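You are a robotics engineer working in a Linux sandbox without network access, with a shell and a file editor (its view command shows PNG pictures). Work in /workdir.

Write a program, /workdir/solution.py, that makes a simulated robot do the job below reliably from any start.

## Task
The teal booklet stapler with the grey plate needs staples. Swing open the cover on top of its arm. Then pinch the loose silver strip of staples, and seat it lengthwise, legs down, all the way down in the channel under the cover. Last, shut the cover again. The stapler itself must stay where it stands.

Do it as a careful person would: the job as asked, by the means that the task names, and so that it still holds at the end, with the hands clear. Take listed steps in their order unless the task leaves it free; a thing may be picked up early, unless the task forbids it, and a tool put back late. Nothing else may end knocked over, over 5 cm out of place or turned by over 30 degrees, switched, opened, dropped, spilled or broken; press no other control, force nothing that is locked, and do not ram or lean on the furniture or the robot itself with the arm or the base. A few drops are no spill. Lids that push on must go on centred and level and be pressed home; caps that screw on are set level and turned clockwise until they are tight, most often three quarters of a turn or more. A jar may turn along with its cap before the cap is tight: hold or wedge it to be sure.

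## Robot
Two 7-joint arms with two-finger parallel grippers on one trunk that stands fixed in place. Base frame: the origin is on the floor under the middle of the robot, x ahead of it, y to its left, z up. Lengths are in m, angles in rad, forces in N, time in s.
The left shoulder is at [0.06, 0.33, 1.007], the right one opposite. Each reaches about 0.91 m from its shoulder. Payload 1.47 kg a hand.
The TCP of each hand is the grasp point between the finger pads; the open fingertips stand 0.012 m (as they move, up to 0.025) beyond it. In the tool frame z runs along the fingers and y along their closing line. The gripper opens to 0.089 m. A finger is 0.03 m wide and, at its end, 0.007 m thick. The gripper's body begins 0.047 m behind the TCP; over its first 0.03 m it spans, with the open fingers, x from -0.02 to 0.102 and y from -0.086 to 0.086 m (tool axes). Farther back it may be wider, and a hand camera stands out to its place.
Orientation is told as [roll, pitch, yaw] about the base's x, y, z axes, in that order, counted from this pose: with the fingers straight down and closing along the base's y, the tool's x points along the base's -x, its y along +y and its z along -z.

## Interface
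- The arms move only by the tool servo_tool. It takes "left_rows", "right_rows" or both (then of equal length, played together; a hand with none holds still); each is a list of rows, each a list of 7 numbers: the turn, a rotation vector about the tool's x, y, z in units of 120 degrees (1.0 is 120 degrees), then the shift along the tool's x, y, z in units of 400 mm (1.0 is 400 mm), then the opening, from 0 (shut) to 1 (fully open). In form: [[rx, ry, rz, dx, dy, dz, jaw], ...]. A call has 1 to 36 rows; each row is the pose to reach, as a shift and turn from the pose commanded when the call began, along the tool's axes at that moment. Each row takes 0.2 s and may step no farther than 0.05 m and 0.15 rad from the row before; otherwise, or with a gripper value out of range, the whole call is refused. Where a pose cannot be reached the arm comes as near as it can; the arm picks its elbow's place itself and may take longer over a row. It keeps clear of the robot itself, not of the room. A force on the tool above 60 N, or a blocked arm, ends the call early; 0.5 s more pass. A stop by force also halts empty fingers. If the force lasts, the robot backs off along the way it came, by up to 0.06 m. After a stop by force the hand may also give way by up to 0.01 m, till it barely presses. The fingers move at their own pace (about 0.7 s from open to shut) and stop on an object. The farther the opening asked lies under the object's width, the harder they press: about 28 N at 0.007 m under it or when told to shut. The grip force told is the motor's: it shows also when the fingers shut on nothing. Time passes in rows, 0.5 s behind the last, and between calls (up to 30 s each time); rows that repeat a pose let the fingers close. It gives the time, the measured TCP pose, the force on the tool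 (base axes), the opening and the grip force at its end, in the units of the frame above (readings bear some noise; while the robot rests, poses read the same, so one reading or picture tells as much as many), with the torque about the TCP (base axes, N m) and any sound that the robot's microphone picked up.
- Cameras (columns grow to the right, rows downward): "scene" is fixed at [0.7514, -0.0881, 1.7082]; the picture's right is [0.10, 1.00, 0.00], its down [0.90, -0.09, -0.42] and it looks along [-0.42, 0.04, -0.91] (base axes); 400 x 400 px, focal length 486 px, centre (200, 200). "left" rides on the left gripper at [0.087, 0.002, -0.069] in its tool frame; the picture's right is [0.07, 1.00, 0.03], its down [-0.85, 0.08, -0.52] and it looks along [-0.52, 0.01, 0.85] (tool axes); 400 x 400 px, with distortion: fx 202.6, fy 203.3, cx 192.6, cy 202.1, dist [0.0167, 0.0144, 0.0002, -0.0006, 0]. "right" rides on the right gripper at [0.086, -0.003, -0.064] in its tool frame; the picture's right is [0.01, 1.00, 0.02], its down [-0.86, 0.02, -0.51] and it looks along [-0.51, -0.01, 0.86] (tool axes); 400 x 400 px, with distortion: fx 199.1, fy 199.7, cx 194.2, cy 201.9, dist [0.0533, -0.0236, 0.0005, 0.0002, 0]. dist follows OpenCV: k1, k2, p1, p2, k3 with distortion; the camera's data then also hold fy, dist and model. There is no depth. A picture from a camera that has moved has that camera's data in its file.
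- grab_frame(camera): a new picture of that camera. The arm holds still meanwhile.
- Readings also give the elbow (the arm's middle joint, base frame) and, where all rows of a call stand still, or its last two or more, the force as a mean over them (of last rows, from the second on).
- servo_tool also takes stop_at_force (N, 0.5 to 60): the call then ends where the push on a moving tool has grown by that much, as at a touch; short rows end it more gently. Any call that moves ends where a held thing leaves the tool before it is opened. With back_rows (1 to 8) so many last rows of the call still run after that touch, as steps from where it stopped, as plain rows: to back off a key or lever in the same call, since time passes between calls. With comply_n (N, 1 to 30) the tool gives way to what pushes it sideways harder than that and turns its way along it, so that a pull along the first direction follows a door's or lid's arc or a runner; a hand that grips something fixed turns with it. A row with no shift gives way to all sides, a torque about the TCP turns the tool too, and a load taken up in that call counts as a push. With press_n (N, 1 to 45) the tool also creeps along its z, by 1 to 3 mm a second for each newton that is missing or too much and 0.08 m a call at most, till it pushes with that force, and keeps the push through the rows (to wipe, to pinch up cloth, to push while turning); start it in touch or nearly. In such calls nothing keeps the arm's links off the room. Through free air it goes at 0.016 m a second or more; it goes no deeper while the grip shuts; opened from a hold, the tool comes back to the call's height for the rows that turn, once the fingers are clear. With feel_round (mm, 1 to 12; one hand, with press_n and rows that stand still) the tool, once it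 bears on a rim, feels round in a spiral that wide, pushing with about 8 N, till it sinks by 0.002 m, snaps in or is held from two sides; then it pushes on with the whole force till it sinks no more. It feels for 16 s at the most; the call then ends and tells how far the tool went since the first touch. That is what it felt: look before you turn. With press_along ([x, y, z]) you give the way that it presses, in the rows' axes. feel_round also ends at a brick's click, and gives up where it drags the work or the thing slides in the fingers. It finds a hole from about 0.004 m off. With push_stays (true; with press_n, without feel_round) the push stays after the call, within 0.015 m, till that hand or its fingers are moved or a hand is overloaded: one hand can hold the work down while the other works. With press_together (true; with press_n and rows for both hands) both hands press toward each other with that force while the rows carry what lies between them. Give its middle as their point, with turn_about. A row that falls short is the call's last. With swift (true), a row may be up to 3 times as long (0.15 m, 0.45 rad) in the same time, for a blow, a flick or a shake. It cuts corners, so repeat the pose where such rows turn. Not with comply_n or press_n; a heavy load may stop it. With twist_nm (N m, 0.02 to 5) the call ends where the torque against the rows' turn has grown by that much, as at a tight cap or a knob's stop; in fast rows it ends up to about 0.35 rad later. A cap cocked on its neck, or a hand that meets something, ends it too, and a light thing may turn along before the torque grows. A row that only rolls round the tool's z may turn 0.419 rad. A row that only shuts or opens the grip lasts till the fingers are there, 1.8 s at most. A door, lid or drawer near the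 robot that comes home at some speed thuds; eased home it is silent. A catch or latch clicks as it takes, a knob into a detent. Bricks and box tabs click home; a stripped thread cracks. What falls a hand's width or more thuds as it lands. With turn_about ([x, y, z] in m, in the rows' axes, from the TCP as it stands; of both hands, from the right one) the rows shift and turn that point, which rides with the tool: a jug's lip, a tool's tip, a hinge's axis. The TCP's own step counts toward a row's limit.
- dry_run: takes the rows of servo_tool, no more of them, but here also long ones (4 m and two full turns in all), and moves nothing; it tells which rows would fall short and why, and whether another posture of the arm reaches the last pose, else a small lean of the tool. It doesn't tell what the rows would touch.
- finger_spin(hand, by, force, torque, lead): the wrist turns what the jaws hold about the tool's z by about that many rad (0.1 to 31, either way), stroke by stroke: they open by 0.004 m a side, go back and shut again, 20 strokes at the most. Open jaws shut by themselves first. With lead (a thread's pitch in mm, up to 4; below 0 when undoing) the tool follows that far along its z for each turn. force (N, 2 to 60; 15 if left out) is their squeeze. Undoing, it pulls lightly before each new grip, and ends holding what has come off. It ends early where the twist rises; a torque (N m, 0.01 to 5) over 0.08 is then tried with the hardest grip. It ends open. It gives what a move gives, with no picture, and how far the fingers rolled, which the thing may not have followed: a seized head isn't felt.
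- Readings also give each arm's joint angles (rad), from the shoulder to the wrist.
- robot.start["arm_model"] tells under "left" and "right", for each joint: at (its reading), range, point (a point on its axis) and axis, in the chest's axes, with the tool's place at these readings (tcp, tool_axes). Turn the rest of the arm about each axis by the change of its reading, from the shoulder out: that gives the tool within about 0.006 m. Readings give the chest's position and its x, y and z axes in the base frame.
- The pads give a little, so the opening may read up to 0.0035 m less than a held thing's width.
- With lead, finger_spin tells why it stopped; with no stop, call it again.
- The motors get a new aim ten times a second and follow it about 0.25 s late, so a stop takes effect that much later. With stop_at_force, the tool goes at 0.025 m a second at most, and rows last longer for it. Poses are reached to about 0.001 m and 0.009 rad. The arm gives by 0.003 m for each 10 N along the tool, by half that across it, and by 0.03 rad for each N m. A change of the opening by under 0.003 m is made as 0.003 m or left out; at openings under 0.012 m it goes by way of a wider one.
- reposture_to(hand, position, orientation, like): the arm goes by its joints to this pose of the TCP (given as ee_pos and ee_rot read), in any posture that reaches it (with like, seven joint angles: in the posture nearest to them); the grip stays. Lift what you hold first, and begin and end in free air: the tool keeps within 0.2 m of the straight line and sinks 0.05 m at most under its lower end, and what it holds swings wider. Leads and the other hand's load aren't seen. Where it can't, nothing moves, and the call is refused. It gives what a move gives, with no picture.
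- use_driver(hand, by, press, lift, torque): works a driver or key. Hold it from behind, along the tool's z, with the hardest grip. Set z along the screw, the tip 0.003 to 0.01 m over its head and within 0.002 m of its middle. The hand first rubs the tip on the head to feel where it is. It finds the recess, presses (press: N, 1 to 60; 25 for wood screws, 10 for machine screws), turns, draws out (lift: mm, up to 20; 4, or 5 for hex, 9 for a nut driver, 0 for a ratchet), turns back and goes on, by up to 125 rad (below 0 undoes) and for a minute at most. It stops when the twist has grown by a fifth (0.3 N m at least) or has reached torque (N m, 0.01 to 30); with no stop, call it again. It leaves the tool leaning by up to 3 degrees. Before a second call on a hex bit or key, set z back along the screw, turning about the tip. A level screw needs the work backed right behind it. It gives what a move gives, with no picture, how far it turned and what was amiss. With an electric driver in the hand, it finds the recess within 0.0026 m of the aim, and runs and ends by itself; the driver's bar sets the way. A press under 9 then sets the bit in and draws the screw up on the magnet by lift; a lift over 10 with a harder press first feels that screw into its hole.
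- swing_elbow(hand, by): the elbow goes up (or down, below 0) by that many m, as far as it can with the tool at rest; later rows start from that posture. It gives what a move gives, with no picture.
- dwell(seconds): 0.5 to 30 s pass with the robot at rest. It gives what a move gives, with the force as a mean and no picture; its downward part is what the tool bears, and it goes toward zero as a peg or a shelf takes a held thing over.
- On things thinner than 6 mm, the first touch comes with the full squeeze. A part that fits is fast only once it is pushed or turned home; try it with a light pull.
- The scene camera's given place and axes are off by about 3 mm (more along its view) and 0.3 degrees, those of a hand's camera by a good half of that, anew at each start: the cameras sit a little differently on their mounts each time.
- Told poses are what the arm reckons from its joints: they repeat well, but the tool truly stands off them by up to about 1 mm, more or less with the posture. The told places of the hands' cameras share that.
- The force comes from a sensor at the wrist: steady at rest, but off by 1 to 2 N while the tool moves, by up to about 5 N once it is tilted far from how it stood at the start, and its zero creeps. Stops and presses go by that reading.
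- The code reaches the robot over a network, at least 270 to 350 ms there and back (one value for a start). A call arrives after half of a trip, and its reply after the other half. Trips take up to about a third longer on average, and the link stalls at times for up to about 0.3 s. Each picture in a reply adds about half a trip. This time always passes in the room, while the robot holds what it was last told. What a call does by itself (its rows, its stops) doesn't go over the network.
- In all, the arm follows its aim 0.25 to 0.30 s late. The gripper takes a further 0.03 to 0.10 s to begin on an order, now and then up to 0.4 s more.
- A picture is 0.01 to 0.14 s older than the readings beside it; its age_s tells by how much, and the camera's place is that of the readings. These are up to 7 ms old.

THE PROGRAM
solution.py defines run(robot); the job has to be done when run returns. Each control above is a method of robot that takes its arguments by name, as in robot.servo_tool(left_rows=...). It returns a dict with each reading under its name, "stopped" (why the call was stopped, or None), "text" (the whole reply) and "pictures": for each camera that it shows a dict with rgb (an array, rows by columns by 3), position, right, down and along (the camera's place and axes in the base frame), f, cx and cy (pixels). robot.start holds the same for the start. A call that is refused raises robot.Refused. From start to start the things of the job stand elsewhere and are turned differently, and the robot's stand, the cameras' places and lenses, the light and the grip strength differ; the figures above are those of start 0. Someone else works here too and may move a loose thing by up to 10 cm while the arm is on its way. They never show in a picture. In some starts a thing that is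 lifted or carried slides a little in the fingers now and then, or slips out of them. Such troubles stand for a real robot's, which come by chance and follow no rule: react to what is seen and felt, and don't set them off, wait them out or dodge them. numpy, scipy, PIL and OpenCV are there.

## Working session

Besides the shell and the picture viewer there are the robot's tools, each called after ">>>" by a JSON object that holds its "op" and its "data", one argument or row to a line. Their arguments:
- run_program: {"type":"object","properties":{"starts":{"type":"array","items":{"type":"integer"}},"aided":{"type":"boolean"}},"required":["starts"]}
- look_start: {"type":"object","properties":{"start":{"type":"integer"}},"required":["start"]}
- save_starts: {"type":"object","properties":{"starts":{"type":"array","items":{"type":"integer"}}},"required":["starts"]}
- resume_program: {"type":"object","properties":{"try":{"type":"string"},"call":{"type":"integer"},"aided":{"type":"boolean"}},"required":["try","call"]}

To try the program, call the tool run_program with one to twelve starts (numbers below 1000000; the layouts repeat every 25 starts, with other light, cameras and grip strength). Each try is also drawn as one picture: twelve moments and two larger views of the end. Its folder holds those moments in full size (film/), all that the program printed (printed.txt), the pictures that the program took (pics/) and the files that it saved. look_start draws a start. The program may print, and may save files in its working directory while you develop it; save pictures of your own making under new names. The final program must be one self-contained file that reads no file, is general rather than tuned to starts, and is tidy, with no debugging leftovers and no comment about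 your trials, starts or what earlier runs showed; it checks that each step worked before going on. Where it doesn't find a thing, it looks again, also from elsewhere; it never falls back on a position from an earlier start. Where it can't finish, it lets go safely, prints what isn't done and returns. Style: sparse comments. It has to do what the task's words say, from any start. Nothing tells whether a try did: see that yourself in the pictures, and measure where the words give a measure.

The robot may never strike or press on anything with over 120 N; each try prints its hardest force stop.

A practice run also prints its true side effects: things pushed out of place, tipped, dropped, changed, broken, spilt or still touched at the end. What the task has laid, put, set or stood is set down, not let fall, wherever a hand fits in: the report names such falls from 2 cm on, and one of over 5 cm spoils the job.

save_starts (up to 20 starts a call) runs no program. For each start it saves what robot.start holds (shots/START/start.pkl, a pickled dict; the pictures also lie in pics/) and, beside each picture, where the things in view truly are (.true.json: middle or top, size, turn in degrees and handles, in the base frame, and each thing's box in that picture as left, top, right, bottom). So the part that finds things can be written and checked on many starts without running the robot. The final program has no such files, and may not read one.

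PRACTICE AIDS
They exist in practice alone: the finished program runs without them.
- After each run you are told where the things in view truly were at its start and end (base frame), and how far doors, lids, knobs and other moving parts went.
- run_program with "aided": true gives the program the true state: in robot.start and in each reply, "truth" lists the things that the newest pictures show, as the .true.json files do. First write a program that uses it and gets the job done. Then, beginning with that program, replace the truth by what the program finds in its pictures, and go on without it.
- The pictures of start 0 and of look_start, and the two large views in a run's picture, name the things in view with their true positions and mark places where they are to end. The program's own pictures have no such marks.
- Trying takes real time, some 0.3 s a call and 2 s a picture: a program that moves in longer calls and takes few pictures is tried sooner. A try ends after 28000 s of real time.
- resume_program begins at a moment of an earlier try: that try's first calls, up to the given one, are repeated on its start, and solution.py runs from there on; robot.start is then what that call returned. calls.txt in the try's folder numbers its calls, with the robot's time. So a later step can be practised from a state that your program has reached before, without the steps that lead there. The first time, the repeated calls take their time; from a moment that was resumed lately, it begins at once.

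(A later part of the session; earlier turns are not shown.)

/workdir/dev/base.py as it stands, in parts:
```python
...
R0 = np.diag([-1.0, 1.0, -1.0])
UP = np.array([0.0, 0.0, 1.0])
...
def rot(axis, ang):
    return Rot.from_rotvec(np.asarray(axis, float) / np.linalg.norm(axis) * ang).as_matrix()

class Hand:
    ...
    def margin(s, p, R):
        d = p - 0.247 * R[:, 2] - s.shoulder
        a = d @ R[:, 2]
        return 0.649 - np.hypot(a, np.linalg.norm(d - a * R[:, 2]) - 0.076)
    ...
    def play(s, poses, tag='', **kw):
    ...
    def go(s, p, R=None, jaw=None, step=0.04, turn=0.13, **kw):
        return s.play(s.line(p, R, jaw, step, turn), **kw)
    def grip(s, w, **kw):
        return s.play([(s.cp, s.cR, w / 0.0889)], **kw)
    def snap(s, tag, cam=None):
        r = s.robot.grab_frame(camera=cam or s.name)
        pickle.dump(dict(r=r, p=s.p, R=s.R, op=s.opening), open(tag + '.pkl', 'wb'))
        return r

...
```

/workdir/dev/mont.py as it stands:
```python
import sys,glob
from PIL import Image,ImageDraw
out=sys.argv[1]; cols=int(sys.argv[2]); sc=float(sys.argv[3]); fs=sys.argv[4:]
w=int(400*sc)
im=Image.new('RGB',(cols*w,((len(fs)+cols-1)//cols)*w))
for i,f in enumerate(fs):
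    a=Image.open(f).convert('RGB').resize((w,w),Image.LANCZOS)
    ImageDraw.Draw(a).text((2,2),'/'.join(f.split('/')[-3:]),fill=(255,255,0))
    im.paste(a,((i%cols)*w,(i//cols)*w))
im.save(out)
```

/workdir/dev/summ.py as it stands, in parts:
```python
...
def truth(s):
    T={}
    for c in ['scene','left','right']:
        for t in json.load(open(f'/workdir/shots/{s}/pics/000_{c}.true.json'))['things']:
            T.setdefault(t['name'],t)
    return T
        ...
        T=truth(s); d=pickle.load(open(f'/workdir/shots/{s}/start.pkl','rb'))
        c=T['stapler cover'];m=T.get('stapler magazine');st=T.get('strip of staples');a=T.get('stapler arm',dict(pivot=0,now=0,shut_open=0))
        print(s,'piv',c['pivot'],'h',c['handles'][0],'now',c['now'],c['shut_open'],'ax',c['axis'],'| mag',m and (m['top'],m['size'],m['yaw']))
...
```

```bash
cd /workdir && cut -c1-190 runs/004_start0/printed.txt | grep -v "^    \[" | head -32; python3 dev/mont.py dev/m.png 4 1.2 $(ls runs/004_start0/pics/*_right.png | tail -12)
```

```text
 l t 2.4 p [0.2995 0.3999 1.1499] e [-0.5 -0.1 -0.1] re [-0.003  0.     0.   ] f [ 0.1 -0.2  0.1] tq [0.01 0.03 0.01] op 0.0889 0.0 m 0.222
v1 r t 5.0 p [ 0.5495 -0.0832  0.9829] e [ 0.2 -0.4 -1.1] re [ 0.001  0.    -0.   ] f [-0.3 -0.3 -0.2] tq [ 0.03 -0.03  0.  ] op 0.0889 0.2 m 0.127
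v2 r t 9.1 p [ 0.5923 -0.0511  0.9666] e [-0.1 -0.7 -0.4] re [-0.002  0.002 -0.001] f [ 0.1  0.1 -0.1] tq [-0.03  0.01  0.  ] op 0.0889 0.0 m 0.084
skip v3
v4 r t 11.4 p [ 0.5833 -0.1035  0.9673] e [ 0.1 -0.6 -0.2] re [ 0.004 -0.002  0.   ] f [ 0.1 -0.2 -0.1] tq [0.02 0.   0.01] op 0.0889 0.0 m 0.154
v5 r t 15.5 p [ 0.6336 -0.0726  0.9669] e [-0.7  0.4 -0.1] re [-0.003  0.004 -0.002] f [-0.8 -0.1  0. ] tq [ 0.01 -0.11  0.  ] op 0.0889 0.2 m 0.058
 r t 17.8 p [ 0.6316 -0.0778  0.9436] e [-0.2 -0.6  0.1] re [-0.004  0.004 -0.001] f [-0.1  0.1  0.1] tq [-0.03  0.01  0.01] op 0.062 0.1 m 0.069
 r t 20.2 p [ 0.6318 -0.0776  0.9032] e [ 0.  -0.4 -0.3] re [-0.004  0.004 -0.001] f [-0.2  0.2  0.1] tq [-0.02 -0.02  0.01] op 0.062 0.1 m 0.080
grip r t 22.3 p [ 0.6315 -0.0774  0.9038] e [-0.3 -0.2  0.3] re [-0.004  0.004 -0.001] f [-0.1  0.1  0. ] tq [-0.02 -0.01  0.  ] op 0.0421 0.0 m 0.080
grip r t 23.6 p [ 0.6315 -0.0774  0.9038] e [-0.3 -0.2  0.3] re [-0.004  0.004 -0.001] f [0. 0. 0.] tq [0. 0. 0.] op 0.0378 0.0 m 0.080
grip r t 24.9 p [ 0.6315 -0.0775  0.9038] e [-0.3 -0.3  0.3] re [-0.004  0.004 -0.001] f [-0.1  0.   0. ] tq [ 0.   -0.02  0.  ] op 0.0339 0.1 m 0.080
grip r t 26.4 p [ 0.6316 -0.0776  0.9037] e [-0.2 -0.4  0.2] re [-0.002  0.004 -0.001] f [ 0.  -0.3  0. ] tq [ 0.02 -0.01  0.  ] op 0.0316 18.3 m 0.081
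sw r t 29.1 p [ 0.6278 -0.0775  0.9121] e [ 0.1 -0.2  0. ] re [-0.     0.002 -0.001] f [ 0.3 -0.9 -0.1] tq [ 0.   -0.01  0.07] op 0.0316 18.0 m 0.099
sw r t 31.7 p [ 0.6151 -0.0775  0.9318] e [ 0.2 -0.1 -0.3] re [ 0.    -0.002 -0.002] f [ 0.6 -0.8 -0.3] tq [ 0.21 -0.06  0.01] op 0.0316 17.1 m 0.146
sw r t 34.4 p [ 0.5987 -0.078   0.9495] e [-0.1 -0.3 -0.1] re [ 0.    -0.002 -0.001] f [ 0.3  0.4 -0.5] tq [-0.1  -0.12  0.03] op 0.0316 16.9 m 0.193
sw r t 37.0 p [ 0.5799 -0.0783  0.9638] e [-0.1 -0.4 -0.2] re [-0.002 -0.002 -0.002] f [ 0.2 -0.1 -0.5] tq [-0.08 -0.05  0.  ] op 0.0316 17.0 m 0.240
sw r t 39.6 p [ 0.5586 -0.0785  0.9747] e [-0.3 -0.3 -0.2] re [ 0.    -0.003 -0.002] f [-0.1 -0.7  0.8] tq [-0.25 -0.07 -0.17] op 0.0316 16.9 m 0.286
sw r t 42.2 p [ 0.5362 -0.079   0.9817] e [-0.1 -0.4 -0.3] re [ 0.001  0.    -0.001] f [-0.9 -0.4 -0.9] tq [ 0.12 -0.05 -0.24] op 0.0316 17.4 m 0.327
sw r t 44.9 p [ 0.5121 -0.079   0.9849] e [-0.6 -0.1 -0.2] re [ 0.001  0.    -0.004] f [-2.  -0.1  0.3] tq [ 0.08 -0.06  0.27] op 0.0316 17.1 m 0.363
sw r t 47.5 p [ 0.489  -0.0795  0.9838] e [-0.  -0.2 -0.2] re [ 0.002 -0.    -0.001] f [-1.2 -1.4  2.1] tq [ 0.14 -0.11  0.05] op 0.0316 17.4 m 0.393
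sw r t 50.1 p [ 0.4747 -0.0795  0.9813] e [-0.3 -0.  -0.1] re [ 0.002 -0.002 -0.002] f [-1.3 -0.4  1.6] tq [ 0.   -0.21 -0.18] op 0.0316 17.1 m 0.407
 r t 52.1 p [ 0.4746 -0.0793  0.9806] e [-0.4  0.2 -0.8] re [ 0.002 -0.004 -0.002] f [-0.8 -0.1 -0.9] tq [ 0.01 -0.16  0.01] op 0.0597 0.0 m 0.407
 r t 53.2 p [ 0.4346 -0.0806  0.988 ] e [-1.  -0.6 -0.3] re [ 0.002 -0.002 -0.001] f [-0.7 -0.1 -0.9] tq [ 0.01 -0.17 -0.01] op 0.0597 0.0 m 0.434
 r t 54.5 p [ 0.4357 -0.0805  1.0682] e [ 0.1 -0.5 -0.1] re [0.001 0.003 0.003] f [-1.  -0.1 -0.6] tq [ 0.01 -0.15  0.01] op 0.0597 0.1 m 0.419
skip o1
o2 r t 58.2 p [ 0.634  -0.0728  0.9504] e [0.1 0.4 0.4] re [-0.007 -0.     0.001] f [ 0.1  0.4 -0.2] tq [-0.06  0.02  0.02] op 0.0597 0.0 m 0.063
o3 r t 60.1 p [ 0.6025 -0.0752  0.8988] e [-0.2 -1.  -0.2] re [ 0.002 -0.002 -0.001] f [-0.1 -0.3 -0.1] tq [0.03 0.01 0.  ] op 0.0597 0.1 m 0.108
o4 r t 61.9 p [ 0.6026 -0.0754  0.8645] e [ 0.7 -0.8 -0.5] re [-0.    -0.    -0.001] f [ 0.  -0.1 -0.1] tq [0.02 0.01 0.  ] op 0.0597 0.1 m 0.115
o5 r t 63.8 p [ 0.5835 -0.075   0.868 ] e [ 0.2 -0.2  0. ] re [0.002 0.002 0.001] f [ 0.  -0.2  0.1] tq [0.03 0.02 0.  ] op 0.0597 0.0 m 0.171
skip o6
skip o7
```

View /workdir/dev/m.png

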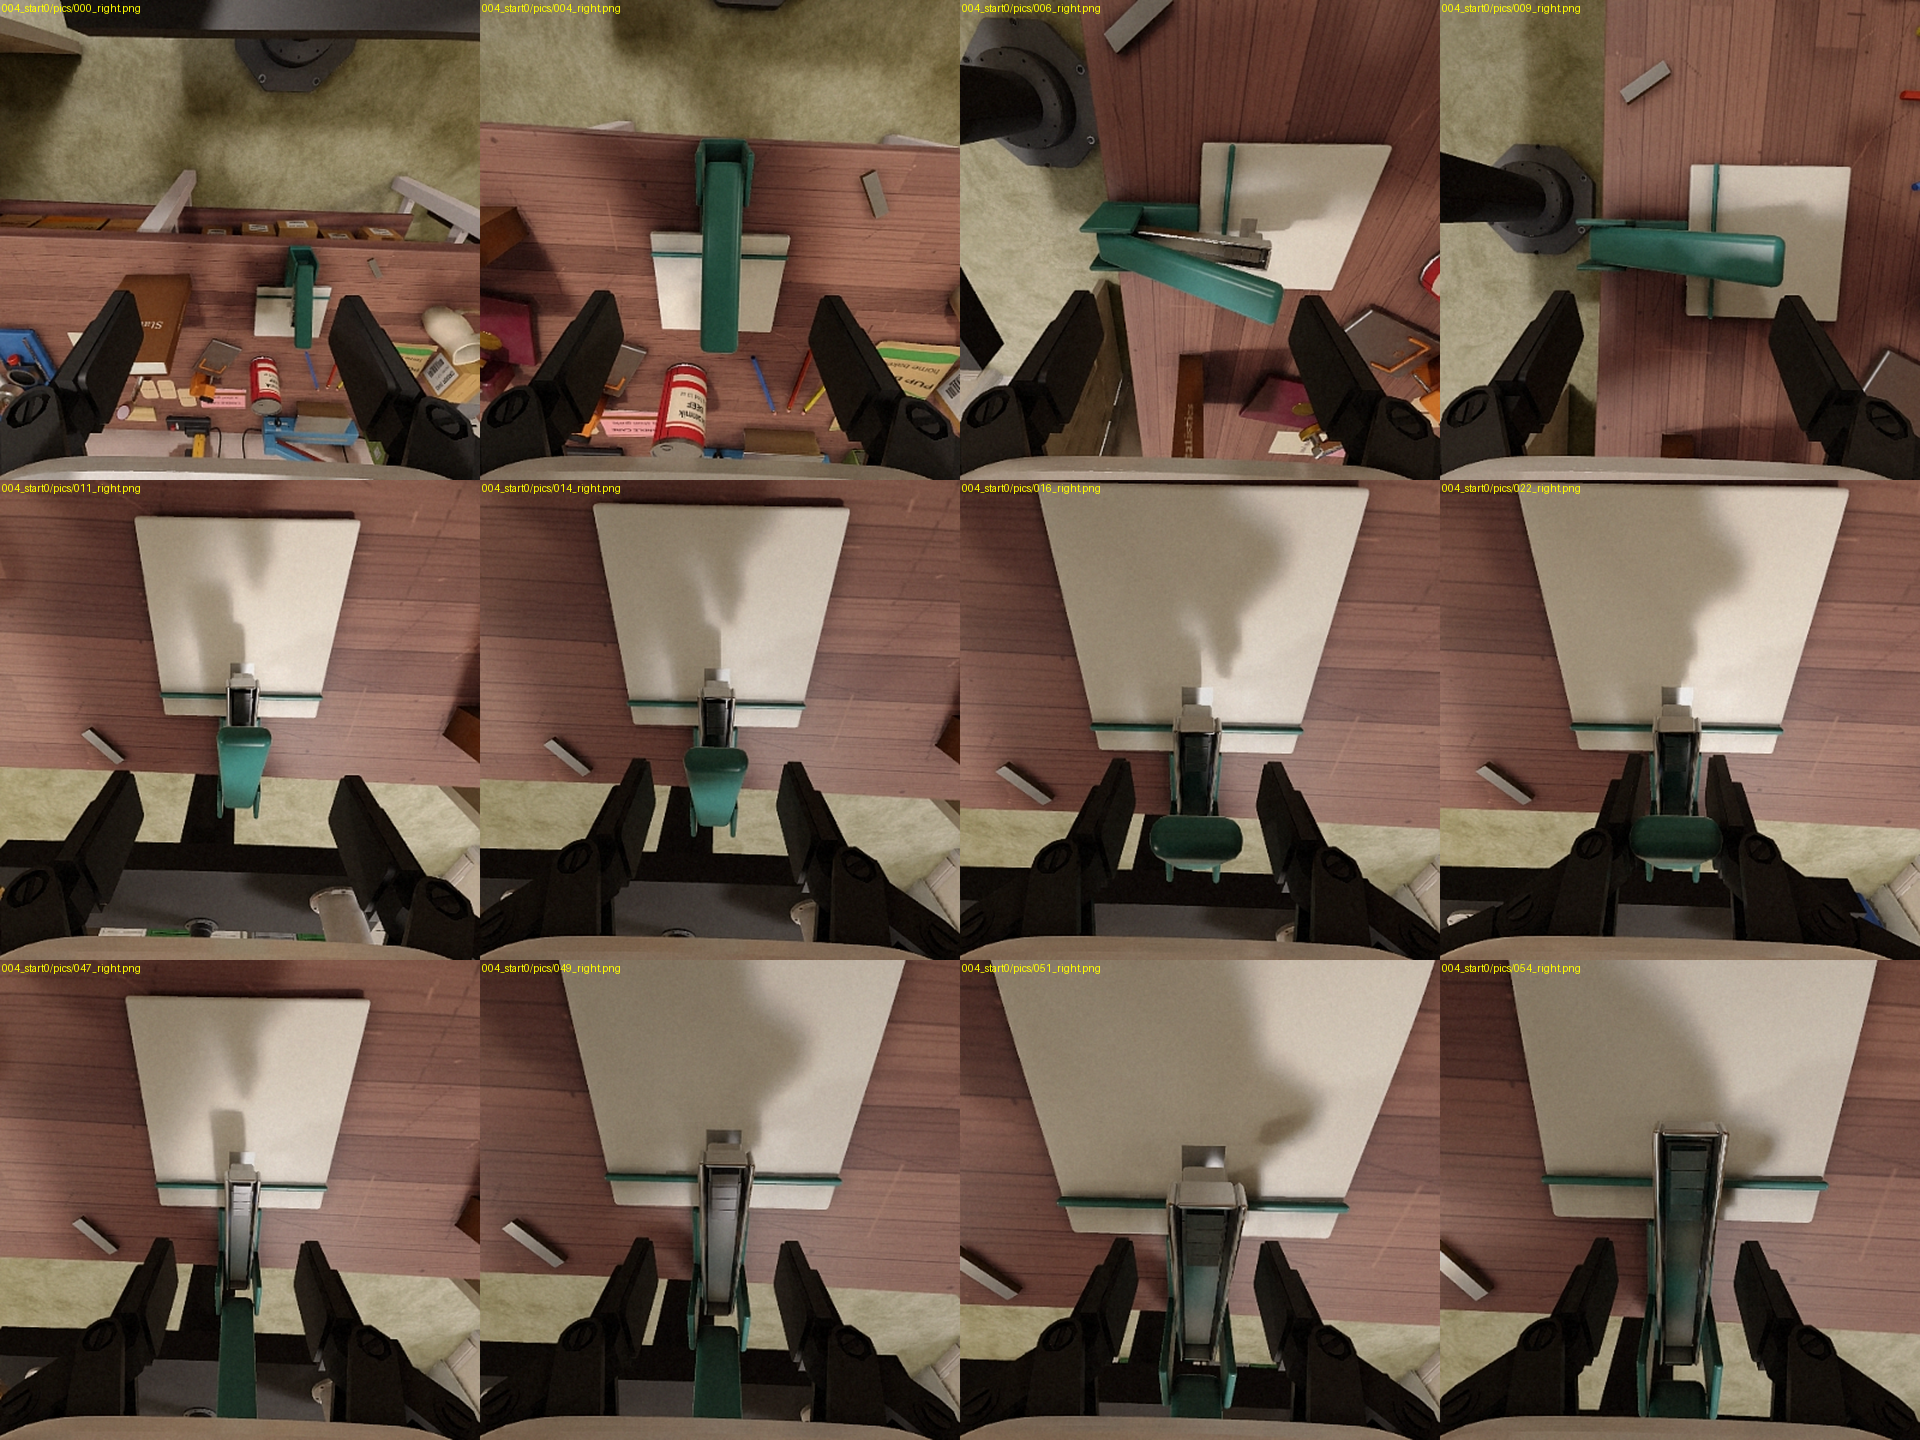

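View /workdir/runs/004_start0/film.png

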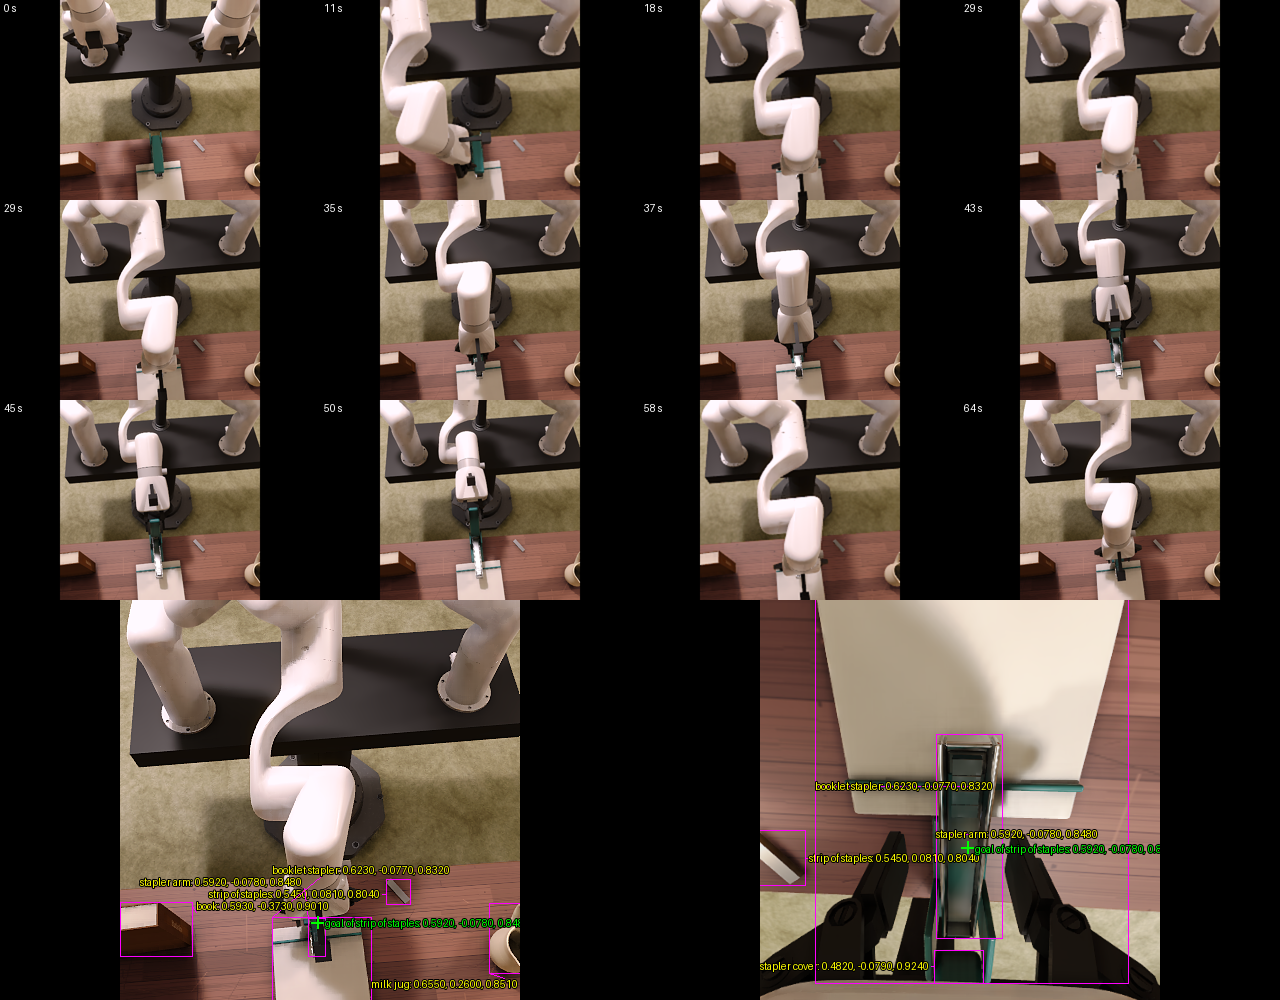

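```bash
cd /workdir && cat > dev/crop.py <<'E'
import sys
from PIL import Image
import numpy as np
# out scale gamma  file x0 y0 x1 y1 ...
out=sys.argv[1]; sc=int(sys.argv[2]); g=float(sys.argv[3]); a=sys.argv[4:]
ims=[]
for i in range(0,len(a),5):
    im=Image.open(a[i]).convert('RGB').crop(tuple(map(int,a[i+1:i+5])))
    im=Image.fromarray((255*(np.asarray(im)/255.)**g).astype('uint8'))
    ims.append(im.resize((im.width*sc,im.height*sc),Image.BICUBIC))
o=Image.new('RGB',(sum(i.width for i in ims),max(i.height for i in ims)));x=0
for i in ims: o.paste(i,(x,0));x+=i.width
o.save(out)
E
P=runs/004_start0/pics; python3 dev/crop.py dev/m.png 5 0.7 $P/051_right.png 155 140 255 390 $P/054_right.png 155 130 255 380 $P/006_right.png 90 140 280 290
```

```text
(no output)
```

View /workdir/dev/m.png

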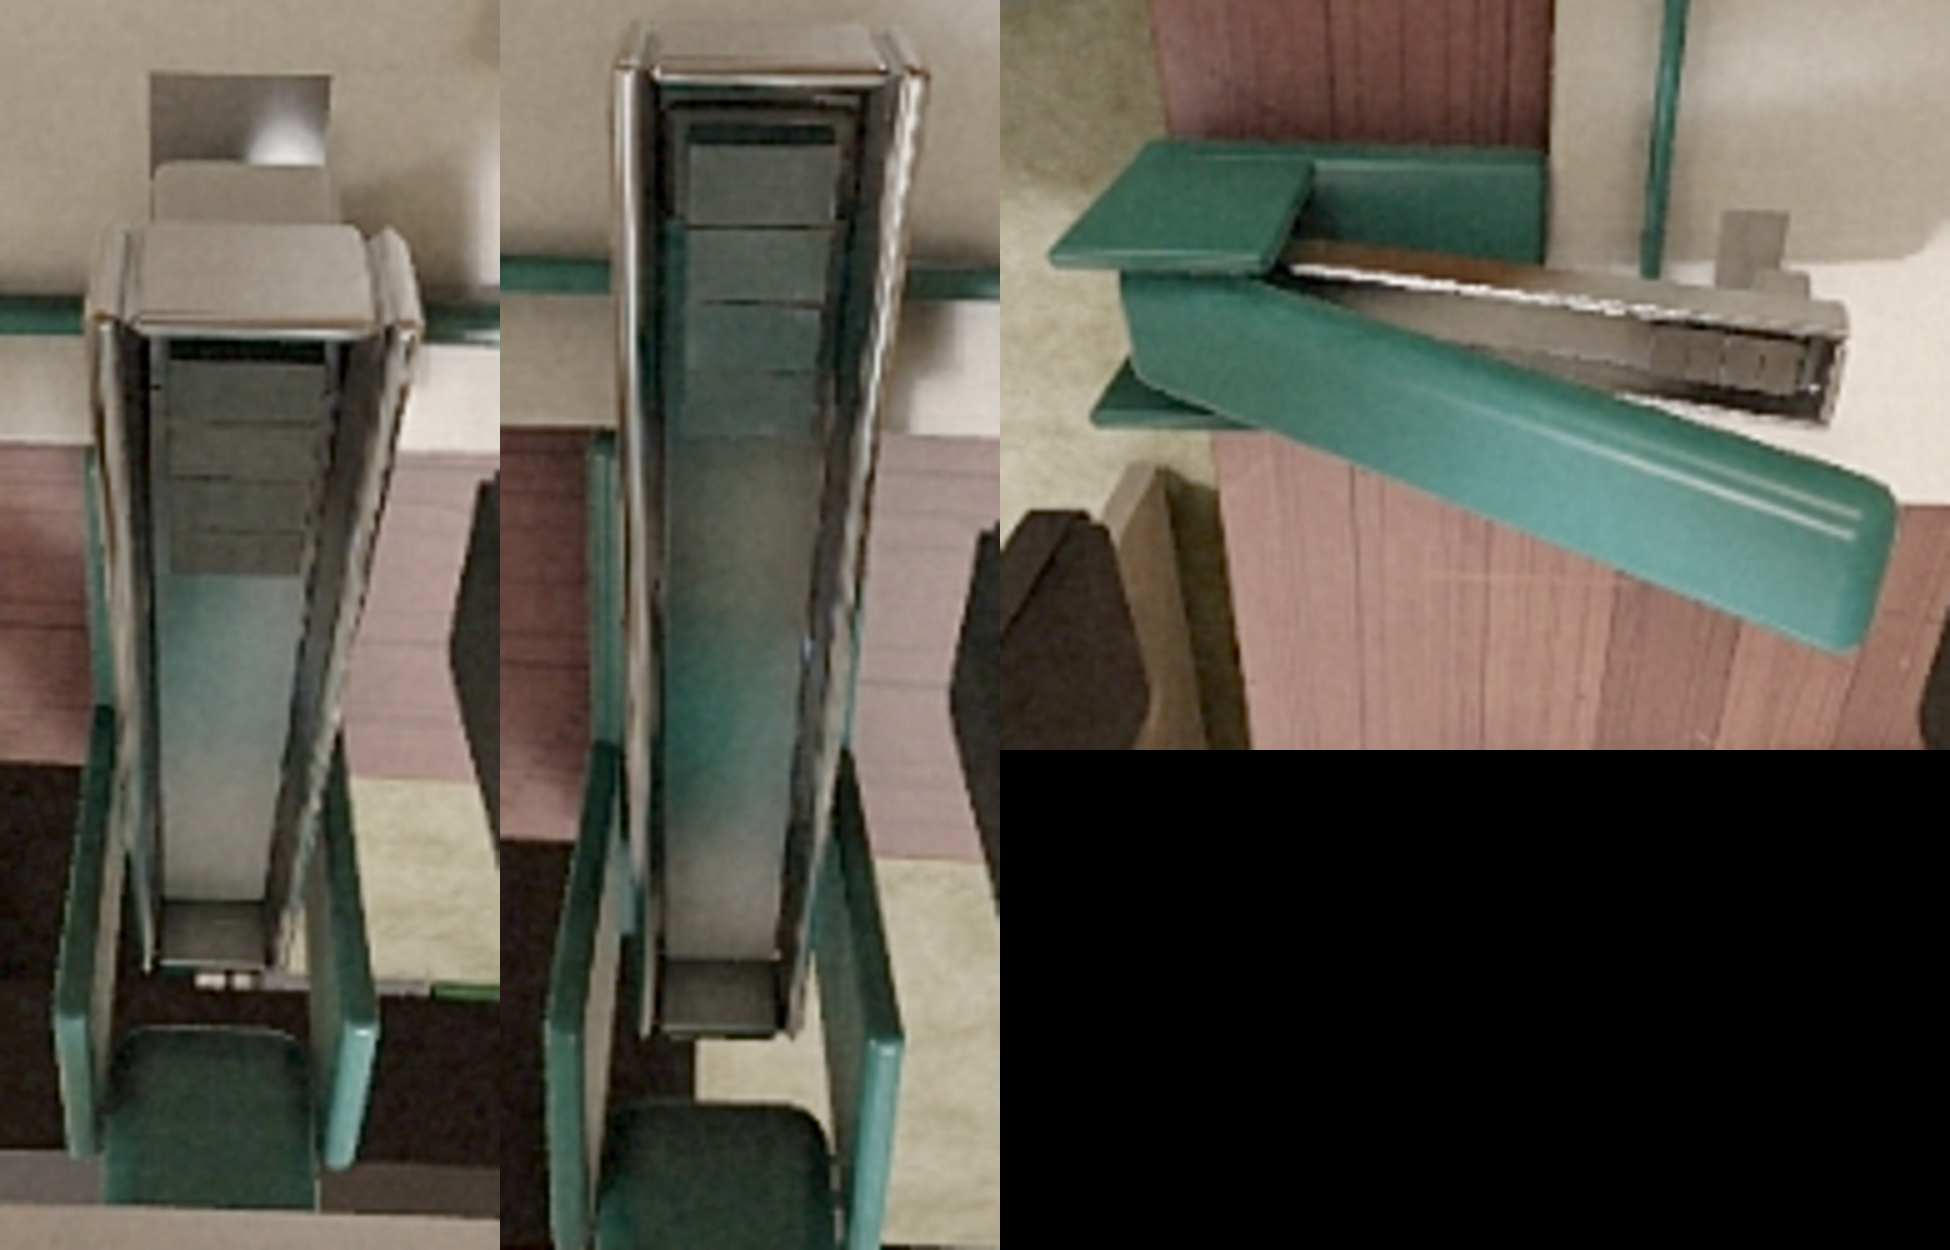

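```bash
cd /workdir && cat > dev/geo.py <<'E'
import pickle,numpy as np,cv2
from scipy.spatial.transform import Rotation as Rot
np.set_printoptions(suppress=True,precision=4,linewidth=200)
class Cam:
    def __init__(s,d):
        s.rgb=d['rgb']; s.o=np.array(d['position'],float)
        M=np.array([d['right'],d['down'],d['along']],float)
        u,_,v=np.linalg.svd(M); s.M=u@v
        s.K=np.array([[d['f'],0,d['cx']],[0,d.get('fy',d['f']),d['cy']],[0,0,1.]])
        s.dist=np.array(d.get('dist',np.zeros(5)),float)
    def proj(s,P):
        q=(np.atleast_2d(P)-s.o)@s.M.T
        return cv2.projectPoints(q,np.zeros(3),np.zeros(3),s.K,s.dist)[0][:,0]
    def ray(s,uv):
        n=cv2.undistortPoints(np.array(uv,float).reshape(-1,1,2),s.K,s.dist)[:,0]
        d=np.c_[n,np.ones(len(n))]@s.M
        return d/np.linalg.norm(d,axis=1,keepdims=True)
    def onz(s,uv,z):
        d=s.ray(uv); return s.o+d*((z-s.o[2])/d[:,2])[:,None]
def load(f):
    d=pickle.load(open(f,'rb')); c=Cam(list(d['r']['pictures'].values())[0]); c.d=d
    c.T={t['name']:t for t in d['r'].get('truth',[])}
    return c
def tri(obs):
    A=np.zeros((3,3));b=np.zeros(3)
    for c,uv in obs:
        d=c.ray(uv)[0];P=np.eye(3)-np.outer(d,d);A+=P;b+=P@c.o
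    X=np.linalg.solve(A,b)
    return X,[float(np.round(np.linalg.norm(c.proj(X)[0]-uv),1)) for c,uv in obs]
E
cat > dev/t1.py <<'E'
from geo import *
D='/workdir/runs/004_start0/'
a=load(D+'o4.pkl');b=load(D+'o5.pkl');c=load(D+'v2.pkl')
piv=np.array([.505,-.079,.849]);S=Rot.from_euler('z',0.0125).as_matrix()
c.o=c.o-[.002,0,0]
A=lambda x,y:(a,(155+x/5-.5,140+y/5-.5));B=lambda x,y:(b,(155+(x-500)/5-.5,130+y/5-.5));C=lambda x,y:(c,(90+(x-1000)/5-.5,140+y/5-.5))
for n,o in dict(noseL=[A(88,318),B(615,65),C(1845,335)],noseR=[A(422,322),B(928,68),C(1832,428)],
  backL=[A(148,968),B(643,1035)],backR=[A(275,968),B(800,1035)],floorbackL=[A(162,900),B(665,957)],floorbackR=[A(265,900),B(778,957)],
  seg1=[A(245,420),B(762,227),C(1762,365)],seg2=[A(245,478),B(760,303),C(1725,362)],segend=[A(240,575),B(750,440),C(1650,357)],
  cheekL=[A(68,1018),B(562,1035),C(1262,268)],cheekR=[A(360,1022),B(885,1040)],
  anvL=[A(150,73),C(1788,211)],headL=[A(155,163),C(1808,272)],nosebotL=[A(105,228),B(632,22),C(1845,300)],coverend=[A(210,1028),B(715,1103)]).items():
    X,e=tri(o);print(n,(S.T@(X-piv))*1000,e)
E
cd dev && python3 t1.py
```

```text
noseL [144.65    13.4475  18.6233] [3.8, 4.1, 3.0]
noseR [145.2345 -10.627   17.6827] [1.1, 2.8, 1.2]
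backL [ 3.2522 13.5986 -7.9883] [0.2, 0.2]
backR [ 5.585  -8.641  -7.2843] [1.3, 1.5]
floorbackL [ 10.4227  11.1554 -14.9711] [0.4, 0.4]
floorbackR [ 11.0164  -6.3121 -15.1453] [0.4, 0.4]
seg1 [130.9172   1.3354  11.8291] [2.5, 2.8, 2.1]
seg2 [123.4986   1.0954  10.6562] [2.2, 2.7, 2.0]
segend [108.3921   0.9625   8.244 ] [2.4, 2.9, 2.5]
cheekL [30.0858 21.7415 12.4568] [1.8, 1.8, 2.1]
cheekR [ 31.885  -16.9829  11.9942] [0.3, 0.3]
anvL [144.6867  12.3223 -38.933 ] [3.1, 1.6]
headL [143.8923  10.1229 -12.202 ] [3.7, 1.7]
nosebotL [147.1153  13.5515   6.854 ] [2.3, 3.9, 2.0]
coverend [-0.7793  2.8624 -1.3925] [0.1, 0.1]
```

>>> {"op": "save_starts", "data": {
  "starts": [25,26,27,28,29,30,31,32,33,34,35,36,37,38,39,40,41,42,43,44]
}}

```text
shots/25: start.pkl, pics/000_scene.true.json, pics/000_right.true.json, pics/000_left.true.json
shots/26: start.pkl, pics/000_scene.true.json, pics/000_right.true.json, pics/000_left.true.json
shots/27: start.pkl, pics/000_scene.true.json, pics/000_right.true.json, pics/000_left.true.json
shots/28: start.pkl, pics/000_scene.true.json, pics/000_right.true.json, pics/000_left.true.json
shots/29: start.pkl, pics/000_scene.true.json, pics/000_right.true.json, pics/000_left.true.json
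shots/30: start.pkl, pics/000_scene.true.json, pics/000_right.true.json, pics/000_left.true.json
shots/31: start.pkl, pics/000_scene.true.json, pics/000_right.true.json, pics/000_left.true.json
shots/32: start.pkl, pics/000_scene.true.json, pics/000_right.true.json, pics/000_left.true.json
shots/33: start.pkl, pics/000_scene.true.json, pics/000_right.true.json, pics/000_left.true.json
shots/34: start.pkl, pics/000_scene.true.json, pics/000_right.true.json, pics/000_left.true.json
shots/35: start.pkl, pics/000_scene.true.json, pics/000_right.true.json, pics/000_left.true.json
shots/36: start.pkl, pics/000_scene.true.json, pics/000_right.true.json, pics/000_left.true.json
shots/37: start.pkl, pics/000_scene.true.json, pics/000_right.true.json, pics/000_left.true.json
shots/38: start.pkl, pics/000_scene.true.json, pics/000_right.true.json, pics/000_left.true.json
shots/39: start.pkl, pics/000_scene.true.json, pics/000_right.true.json, pics/000_left.true.json
shots/40: start.pkl, pics/000_scene.true.json, pics/000_right.true.json, pics/000_left.true.json
shots/41: start.pkl, pics/000_scene.true.json, pics/000_right.true.json, pics/000_left.true.json
shots/42: start.pkl, pics/000_scene.true.json, pics/000_right.true.json, pics/000_left.true.json
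shots/43: start.pkl, pics/000_scene.true.json, pics/000_right.true.json, pics/000_left.true.json
shots/44: start.pkl, pics/000_scene.true.json, pics/000_right.true.json, pics/000_left.true.json
```

>>> {"op": "save_starts", "data": {
  "starts": [45,46,47,48,49,1007,2012,3017,4021,5005,6006,7019,8009,9013,10024,123407,234512,345617,456704,567818]
}}

```text
shots/45: start.pkl, pics/000_scene.true.json, pics/000_right.true.json, pics/000_left.true.json
shots/46: start.pkl, pics/000_scene.true.json, pics/000_right.true.json, pics/000_left.true.json
shots/47: start.pkl, pics/000_scene.true.json, pics/000_right.true.json, pics/000_left.true.json
shots/48: start.pkl, pics/000_scene.true.json, pics/000_right.true.json, pics/000_left.true.json
shots/49: start.pkl, pics/000_scene.true.json, pics/000_right.true.json, pics/000_left.true.json
shots/1007: start.pkl, pics/000_scene.true.json, pics/000_right.true.json, pics/000_left.true.json
shots/2012: start.pkl, pics/000_scene.true.json, pics/000_right.true.json, pics/000_left.true.json
shots/3017: start.pkl, pics/000_scene.true.json, pics/000_right.true.json, pics/000_left.true.json
shots/4021: start.pkl, pics/000_scene.true.json, pics/000_right.true.json, pics/000_left.true.json
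shots/5005: start.pkl, pics/000_scene.true.json, pics/000_right.true.json, pics/000_left.true.json
shots/6006: start.pkl, pics/000_scene.true.json, pics/000_right.true.json, pics/000_left.true.json
shots/7019: start.pkl, pics/000_scene.true.json, pics/000_right.true.json, pics/000_left.true.json
shots/8009: start.pkl, pics/000_scene.true.json, pics/000_right.true.json, pics/000_left.true.json
shots/9013: start.pkl, pics/000_scene.true.json, pics/000_right.true.json, pics/000_left.true.json
shots/10024: start.pkl, pics/000_scene.true.json, pics/000_right.true.json, pics/000_left.true.json
shots/123407: start.pkl, pics/000_scene.true.json, pics/000_right.true.json, pics/000_left.true.json
shots/234512: start.pkl, pics/000_scene.true.json, pics/000_right.true.json, pics/000_left.true.json
shots/345617: start.pkl, pics/000_scene.true.json, pics/000_right.true.json, pics/000_left.true.json
shots/456704: start.pkl, pics/000_scene.true.json, pics/000_right.true.json, pics/000_left.true.json
shots/567818: start.pkl, pics/000_scene.true.json, pics/000_right.true.json, pics/000_left.true.json
```

```bash
cd /workdir/dev && cat > summ2.py <<'E'
from summ import *
import os
for s in sorted(map(int,os.listdir('/workdir/shots')),key=lambda s:(s%25,s)):
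    T=truth(s);c=T['stapler cover'];m=T.get('stapler magazine');st=T.get('strip of staples')
    print(s,c['pivot'],c['now'],m and m['yaw'],'%.3f'%np.linalg.norm(np.subtract(c['pivot'],c['handles'][0])),st and (st['centre'],st['size'],st['yaw'],st['tilt']))
E
python3 summ2.py
```

```text
0 [0.507, -0.079, 0.849] 16.0 91.0 0.155 ([0.545, 0.081, 0.804], [0.052, 0.013, 0.006], 35.0, 0)
25 [0.507, -0.079, 0.849] 16.0 91.0 0.155 ([0.545, 0.081, 0.804], [0.052, 0.013, 0.006], 35.0, 0)
1 [0.445, -0.013, 0.843] 15.4 91.0 0.155 ([0.581, 0.221, 0.798], [0.052, 0.013, 0.006], -114.0, 0)
26 [0.445, -0.013, 0.843] 15.4 91.0 0.155 ([0.581, 0.221, 0.798], [0.052, 0.013, 0.006], -114.0, 0)
2 [0.506, -0.044, 0.844] 17.4 98.0 0.155 ([0.562, 0.23, 0.8], [0.052, 0.013, 0.006], -40.0, 0)
27 [0.506, -0.044, 0.844] 17.4 98.0 0.155 ([0.562, 0.23, 0.8], [0.052, 0.013, 0.006], -40.0, 0)
3 [0.425, 0.007, 0.853] -0.0 93.0 0.155 ([0.465, 0.22, 0.808], [0.052, 0.013, 0.006], 164.0, 0)
28 [0.425, 0.007, 0.853] -0.0 93.0 0.155 ([0.465, 0.22, 0.808], [0.052, 0.013, 0.006], 164.0, 0)
4 [0.502, -0.118, 0.857] -0.0 88.0 0.155 ([0.656, 0.19, 0.812], [0.052, 0.013, 0.006], -148.0, 0)
29 [0.502, -0.118, 0.857] -0.0 88.0 0.155 ([0.656, 0.19, 0.812], [0.052, 0.013, 0.006], -148.0, 0)
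456704 [0.502, -0.118, 0.857] -0.0 88.0 0.155 ([0.656, 0.19, 0.812], [0.052, 0.013, 0.006], -148.0, 0)
5 [0.551, -0.075, 0.842] -0.0 84.0 0.155 ([0.606, 0.124, 0.797], [0.052, 0.013, 0.006], -11.0, 0)
30 [0.551, -0.075, 0.842] -0.0 84.0 0.155 ([0.606, 0.124, 0.797], [0.052, 0.013, 0.006], -11.0, 0)
5005 [0.551, -0.075, 0.842] -0.0 84.0 0.155 ([0.606, 0.124, 0.797], [0.052, 0.013, 0.006], -11.0, 0)
6 [0.478, -0.155, 0.839] -0.0 72.0 0.155 ([0.502, 0.11, 0.794], [0.052, 0.013, 0.006], -130.0, 0)
31 [0.478, -0.155, 0.839] -0.0 72.0 0.155 ([0.502, 0.11, 0.794], [0.052, 0.013, 0.006], -130.0, 0)
6006 [0.478, -0.155, 0.839] -0.0 72.0 0.155 ([0.502, 0.11, 0.794], [0.052, 0.013, 0.006], -130.0, 0)
7 [0.503, -0.12, 0.838] -0.0 93.0 0.155 ([0.805, -0.081, 0.793], [0.052, 0.013, 0.006], 126.0, 0)
32 [0.503, -0.12, 0.838] -0.0 93.0 0.155 ([0.805, -0.081, 0.793], [0.052, 0.013, 0.006], 126.0, 0)
1007 [0.503, -0.12, 0.838] -0.0 93.0 0.155 ([0.805, -0.081, 0.793], [0.052, 0.013, 0.006], 126.0, 0)
123407 [0.503, -0.12, 0.838] -0.0 93.0 0.155 ([0.805, -0.081, 0.793], [0.052, 0.013, 0.006], 126.0, 0)
8 [0.502, -0.114, 0.848] 11.0 105.0 0.155 ([0.603, 0.076, 0.803], [0.052, 0.013, 0.006], 66.0, 0)
33 [0.502, -0.114, 0.848] 11.0 105.0 0.155 ([0.603, 0.076, 0.803], [0.052, 0.013, 0.006], 66.0, 0)
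9 [0.499, 0.046, 0.852] -0.0 83.0 0.155 ([0.664, 0.309, 0.807], [0.052, 0.013, 0.006], -22.0, 0)
34 [0.499, 0.046, 0.852] -0.0 83.0 0.155 ([0.664, 0.309, 0.807], [0.052, 0.013, 0.006], -22.0, 0)
8009 [0.499, 0.046, 0.852] -0.0 83.0 0.155 ([0.664, 0.309, 0.807], [0.052, 0.013, 0.006], -22.0, 0)
10 [0.491, -0.089, 0.857] -0.0 83.0 0.156 ([0.547, 0.228, 0.812], [0.052, 0.013, 0.006], -29.0, 0)
35 [0.491, -0.089, 0.857] -0.0 83.0 0.156 ([0.547, 0.228, 0.812], [0.052, 0.013, 0.006], -29.0, 0)
11 [0.508, -0.04, 0.848] -0.0 110.0 0.155 ([0.526, 0.299, 0.803], [0.052, 0.013, 0.006], -11.0, 0)
36 [0.508, -0.04, 0.848] -0.0 110.0 0.155 ([0.526, 0.299, 0.803], [0.052, 0.013, 0.006], -11.0, 0)
12 [0.452, 0.012, 0.849] 11.3 69.0 0.155 ([0.728, -0.127, 0.804], [0.052, 0.013, 0.006], -99.0, 0)
37 [0.452, 0.012, 0.849] 11.3 69.0 0.155 ([0.728, -0.127, 0.804], [0.052, 0.013, 0.006], -99.0, 0)
2012 [0.452, 0.012, 0.849] 11.3 69.0 0.155 ([0.728, -0.127, 0.804], [0.052, 0.013, 0.006], -99.0, 0)
234512 [0.452, 0.012, 0.849] 11.3 69.0 0.155 ([0.728, -0.127, 0.804], [0.052, 0.013, 0.006], -99.0, 0)
13 [0.458, 0.03, 0.848] 15.4 92.0 0.155 ([0.606, 0.326, 0.803], [0.052, 0.013, 0.006], -89.0, 0)
38 [0.458, 0.03, 0.848] 15.4 92.0 0.155 ([0.607, 0.326, 0.803], [0.052, 0.013, 0.006], -89.0, 0)
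9013 [0.458, 0.03, 0.848] 15.4 92.0 0.155 ([0.607, 0.326, 0.803], [0.052, 0.013, 0.006], -89.0, 0)
14 [0.527, 0.008, 0.847] 7.0 93.0 0.155 ([0.663, 0.183, 0.802], [0.052, 0.013, 0.006], 8.0, 0)
39 [0.527, 0.008, 0.847] 7.0 93.0 0.155 ([0.663, 0.183, 0.802], [0.052, 0.013, 0.006], 8.0, 0)
15 [0.449, -0.032, 0.85] -0.0 89.0 0.155 ([0.488, 0.298, 0.806], [0.052, 0.013, 0.006], 23.0, 0)
40 [0.449, -0.032, 0.85] -0.0 89.0 0.155 ([0.488, 0.298, 0.806], [0.052, 0.013, 0.006], 23.0, 0)
16 [0.451, -0.025, 0.847] 11.4 93.0 0.155 ([0.602, 0.312, 0.802], [0.052, 0.013, 0.006], 157.0, 0)
41 [0.451, -0.025, 0.847] 11.4 93.0 0.155 ([0.602, 0.312, 0.802], [0.052, 0.013, 0.006], 157.0, 0)
17 [0.495, -0.077, 0.84] -0.0 89.0 0.155 ([0.774, -0.047, 0.795], [0.052, 0.013, 0.006], 103.0, 0)
42 [0.495, -0.077, 0.84] -0.0 89.0 0.155 ([0.774, -0.047, 0.795], [0.052, 0.013, 0.006], 103.0, 0)
3017 [0.495, -0.077, 0.84] -0.0 89.0 0.155 ([0.774, -0.047, 0.795], [0.052, 0.013, 0.006], 103.0, 0)
345617 [0.495, -0.077, 0.84] -0.0 89.0 0.155 ([0.774, -0.047, 0.795], [0.052, 0.013, 0.006], 103.0, 0)
18 [0.502, -0.07, 0.855] 12.2 82.0 0.155 ([0.704, 0.177, 0.81], [0.052, 0.013, 0.006], 16.0, 0)
43 [0.502, -0.07, 0.855] 12.2 82.0 0.155 ([0.704, 0.177, 0.81], [0.052, 0.013, 0.006], 16.0, 0)
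567818 [0.502, -0.07, 0.855] 12.2 82.0 0.155 ([0.704, 0.177, 0.81], [0.052, 0.013, 0.006], 16.0, 0)
19 [0.519, -0.114, 0.847] 14.5 74.0 0.154 ([0.535, 0.078, 0.802], [0.052, 0.013, 0.006], 105.0, 0)
44 [0.519, -0.114, 0.847] 14.5 74.0 0.154 ([0.535, 0.078, 0.802], [0.052, 0.013, 0.006], 105.0, 0)
7019 [0.519, -0.114, 0.847] 14.5 74.0 0.154 ([0.535, 0.078, 0.802], [0.052, 0.013, 0.006], 105.0, 0)
20 [0.498, -0.128, 0.841] -0.0 76.0 0.156 ([0.649, 0.115, 0.796], [0.052, 0.013, 0.006], -146.0, 0)
45 [0.498, -0.128, 0.841] -0.0 76.0 0.156 ([0.649, 0.115, 0.796], [0.052, 0.013, 0.006], -146.0, 0)
21 [0.464, -0.21, 0.849] 8.4 97.0 0.155 ([0.706, 0.11, 0.804], [0.052, 0.013, 0.006], 176.0, 0)
46 [0.464, -0.21, 0.849] 8.4 97.0 0.155 ([0.706, 0.11, 0.804], [0.052, 0.013, 0.006], 176.0, 0)
4021 [0.464, -0.21, 0.849] 8.4 97.0 0.155 ([0.706, 0.11, 0.804], [0.052, 0.013, 0.006], 176.0, 0)
22 [0.454, -0.043, 0.848] -0.0 78.0 0.155 ([0.552, 0.173, 0.803], [0.052, 0.013, 0.006], -141.0, 0)
47 [0.454, -0.043, 0.848] -0.0 78.0 0.155 ([0.552, 0.173, 0.803], [0.052, 0.013, 0.006], -141.0, 0)
23 [0.455, -0.105, 0.841] -0.0 81.0 0.155 ([0.529, 0.092, 0.796], [0.052, 0.013, 0.006], 71.0, 0)
48 [0.455, -0.105, 0.841] -0.0 81.0 0.155 ([0.529, 0.092, 0.796], [0.052, 0.013, 0.006], 71.0, 0)
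24 [0.523, -0.101, 0.84] 13.4 90.0 0.155 ([0.674, 0.276, 0.795], [0.052, 0.013, 0.006], 81.0, 0)
49 [0.523, -0.101, 0.84] 13.4 90.0 0.155 ([0.674, 0.276, 0.795], [0.052, 0.013, 0.006], 81.0, 0)
10024 [0.523, -0.101, 0.84] 13.4 90.0 0.155 ([0.674, 0.276, 0.795], [0.052, 0.013, 0.006], 81.0, 0)
```

```bash
cd /workdir && cat > dev/ex3.py <<'E'

def run(robot):
    T = truth(robot.start)
    c = T['stapler cover']
    piv = np.array(c['pivot']); h = np.array(c['handles'][0])
    yaw = np.arctan2(*(h - piv)[1::-1])
    S = rot(UP, yaw)
    L, H = Hand(robot, 'left'), Hand(robot, 'right')
    st = T['strip of staples']; sc = np.array(st['centre']); table = st['foot_top_z'][0]
    cam = np.array([0.087, 0.002, -0.069]); al = np.array([-0.52, 0.01, 0.85])
    def view(H, tag, target, dist, yw, tilt):
        R = rot(UP, np.radians(yw)) @ rot(Y, np.radians(-tilt)) @ R0
        p = np.array(target) - R @ (cam + dist * al)
        if H.margin(p, R) < 0.005:
            print('skip', tag); return
        r = H.go(p, R, tag=tag)
        r2 = H.snap(tag)
    sy = st['yaw'] % 180
    if sy < 90: sy += 180
    L.go(L.cp, rot(UP, 1.5) @ R0)
    view(L, 's1', sc, 0.25, sy, 0)
    view(L, 's2', sc, 0.13, sy, 0)
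    R = rot(UP, np.radians(sy)) @ rot(Y, np.radians(-20)) @ R0
    L.go(sc + 0.03 * UP, R); L.snap('s3')
    R = rot(UP, np.radians(sy)) @ R0
    for w in (0.0889, 0.06, 0.045, 0.032, 0.025, 0.02):
        L.go([*sc[:2], table + 0.032], R, jaw=w / 0.0889)
        L.go([*sc[:2], table + 0.005], step=0.001, stop_at_force=2, tag='touch')
        print('   W', w, 'ext', L.p[2] - table)
        L.snap('w%d' % (w * 1000))
    L.go(L.cp + 0.0005 * UP)
    L.grip(0.010, tag='grip'); L.snap('g0')
    L.go(L.cp + 0.03 * UP, step=0.01); print(truth(L.snap('g1')).get('strip of staples'))
    L.go(L.cp + 0.2 * UP)
    L.go([0.45, 0.3, 1.1]); print(truth(L.snap('g2')).get('strip of staples'))
    a0 = np.radians(c['now'])
    G = np.array([0.135, 0, 0.0]); inc = np.radians(11.3)
    Rg = rot(UP, np.pi) @ R0
    def at(a, back=0.0):
        Q = S @ rot(Y, -a - inc)
        R = S @ rot(Y, -(a - a0) * 0.85) @ Rg
        return piv + Q @ G - (back + 0.016) * R[:, 2], R
    H.go(H.cp, rot(UP, -1.5) @ R0)
    H.go(*at(a0, 0.07), jaw=0.7); H.snap('pre')
    H.go(*at(a0), step=0.02); H.snap('at')
    H.grip(0.03, tag='grip'); H.snap('held')
    a = a0
    def swing(list_):
        nonlocal a
        for b in np.radians(list_):
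            n = max(2, int(abs(b - a) / 0.04) + 1)
            H.play([(*at(x), H.jaw) for x in np.linspace(a, b, n + 1)[1:]] + [(*at(b), H.jaw)] * 2, tag='sw%.1f' % np.degrees(b))
            a = b
            t = truth(H.snap('sw%d' % H.last['time']))
            print('   ', {k: (t[k].get('now'), t[k].get('pivot'), t[k]['centre'], t[k].get('tilt')) for k in ('stapler cover', 'stapler arm', 'booklet stapler') if k in t})
    swing(np.degrees(a0) + np.array([0.5, 1, 1.5, 2, 3, 4, 6, 10]))
    swing([6, 4, 3, 2, 1.5, 1, 0.5, 0, -0.5, -1, -1.5, -2, -3, -1, 0])
    H.grip(0.06)
    H.go(*at(a, 0.06)); H.snap('end')
E
cat dev/base.py dev/ex3.py > solution.py
```

```text
(no output)
```

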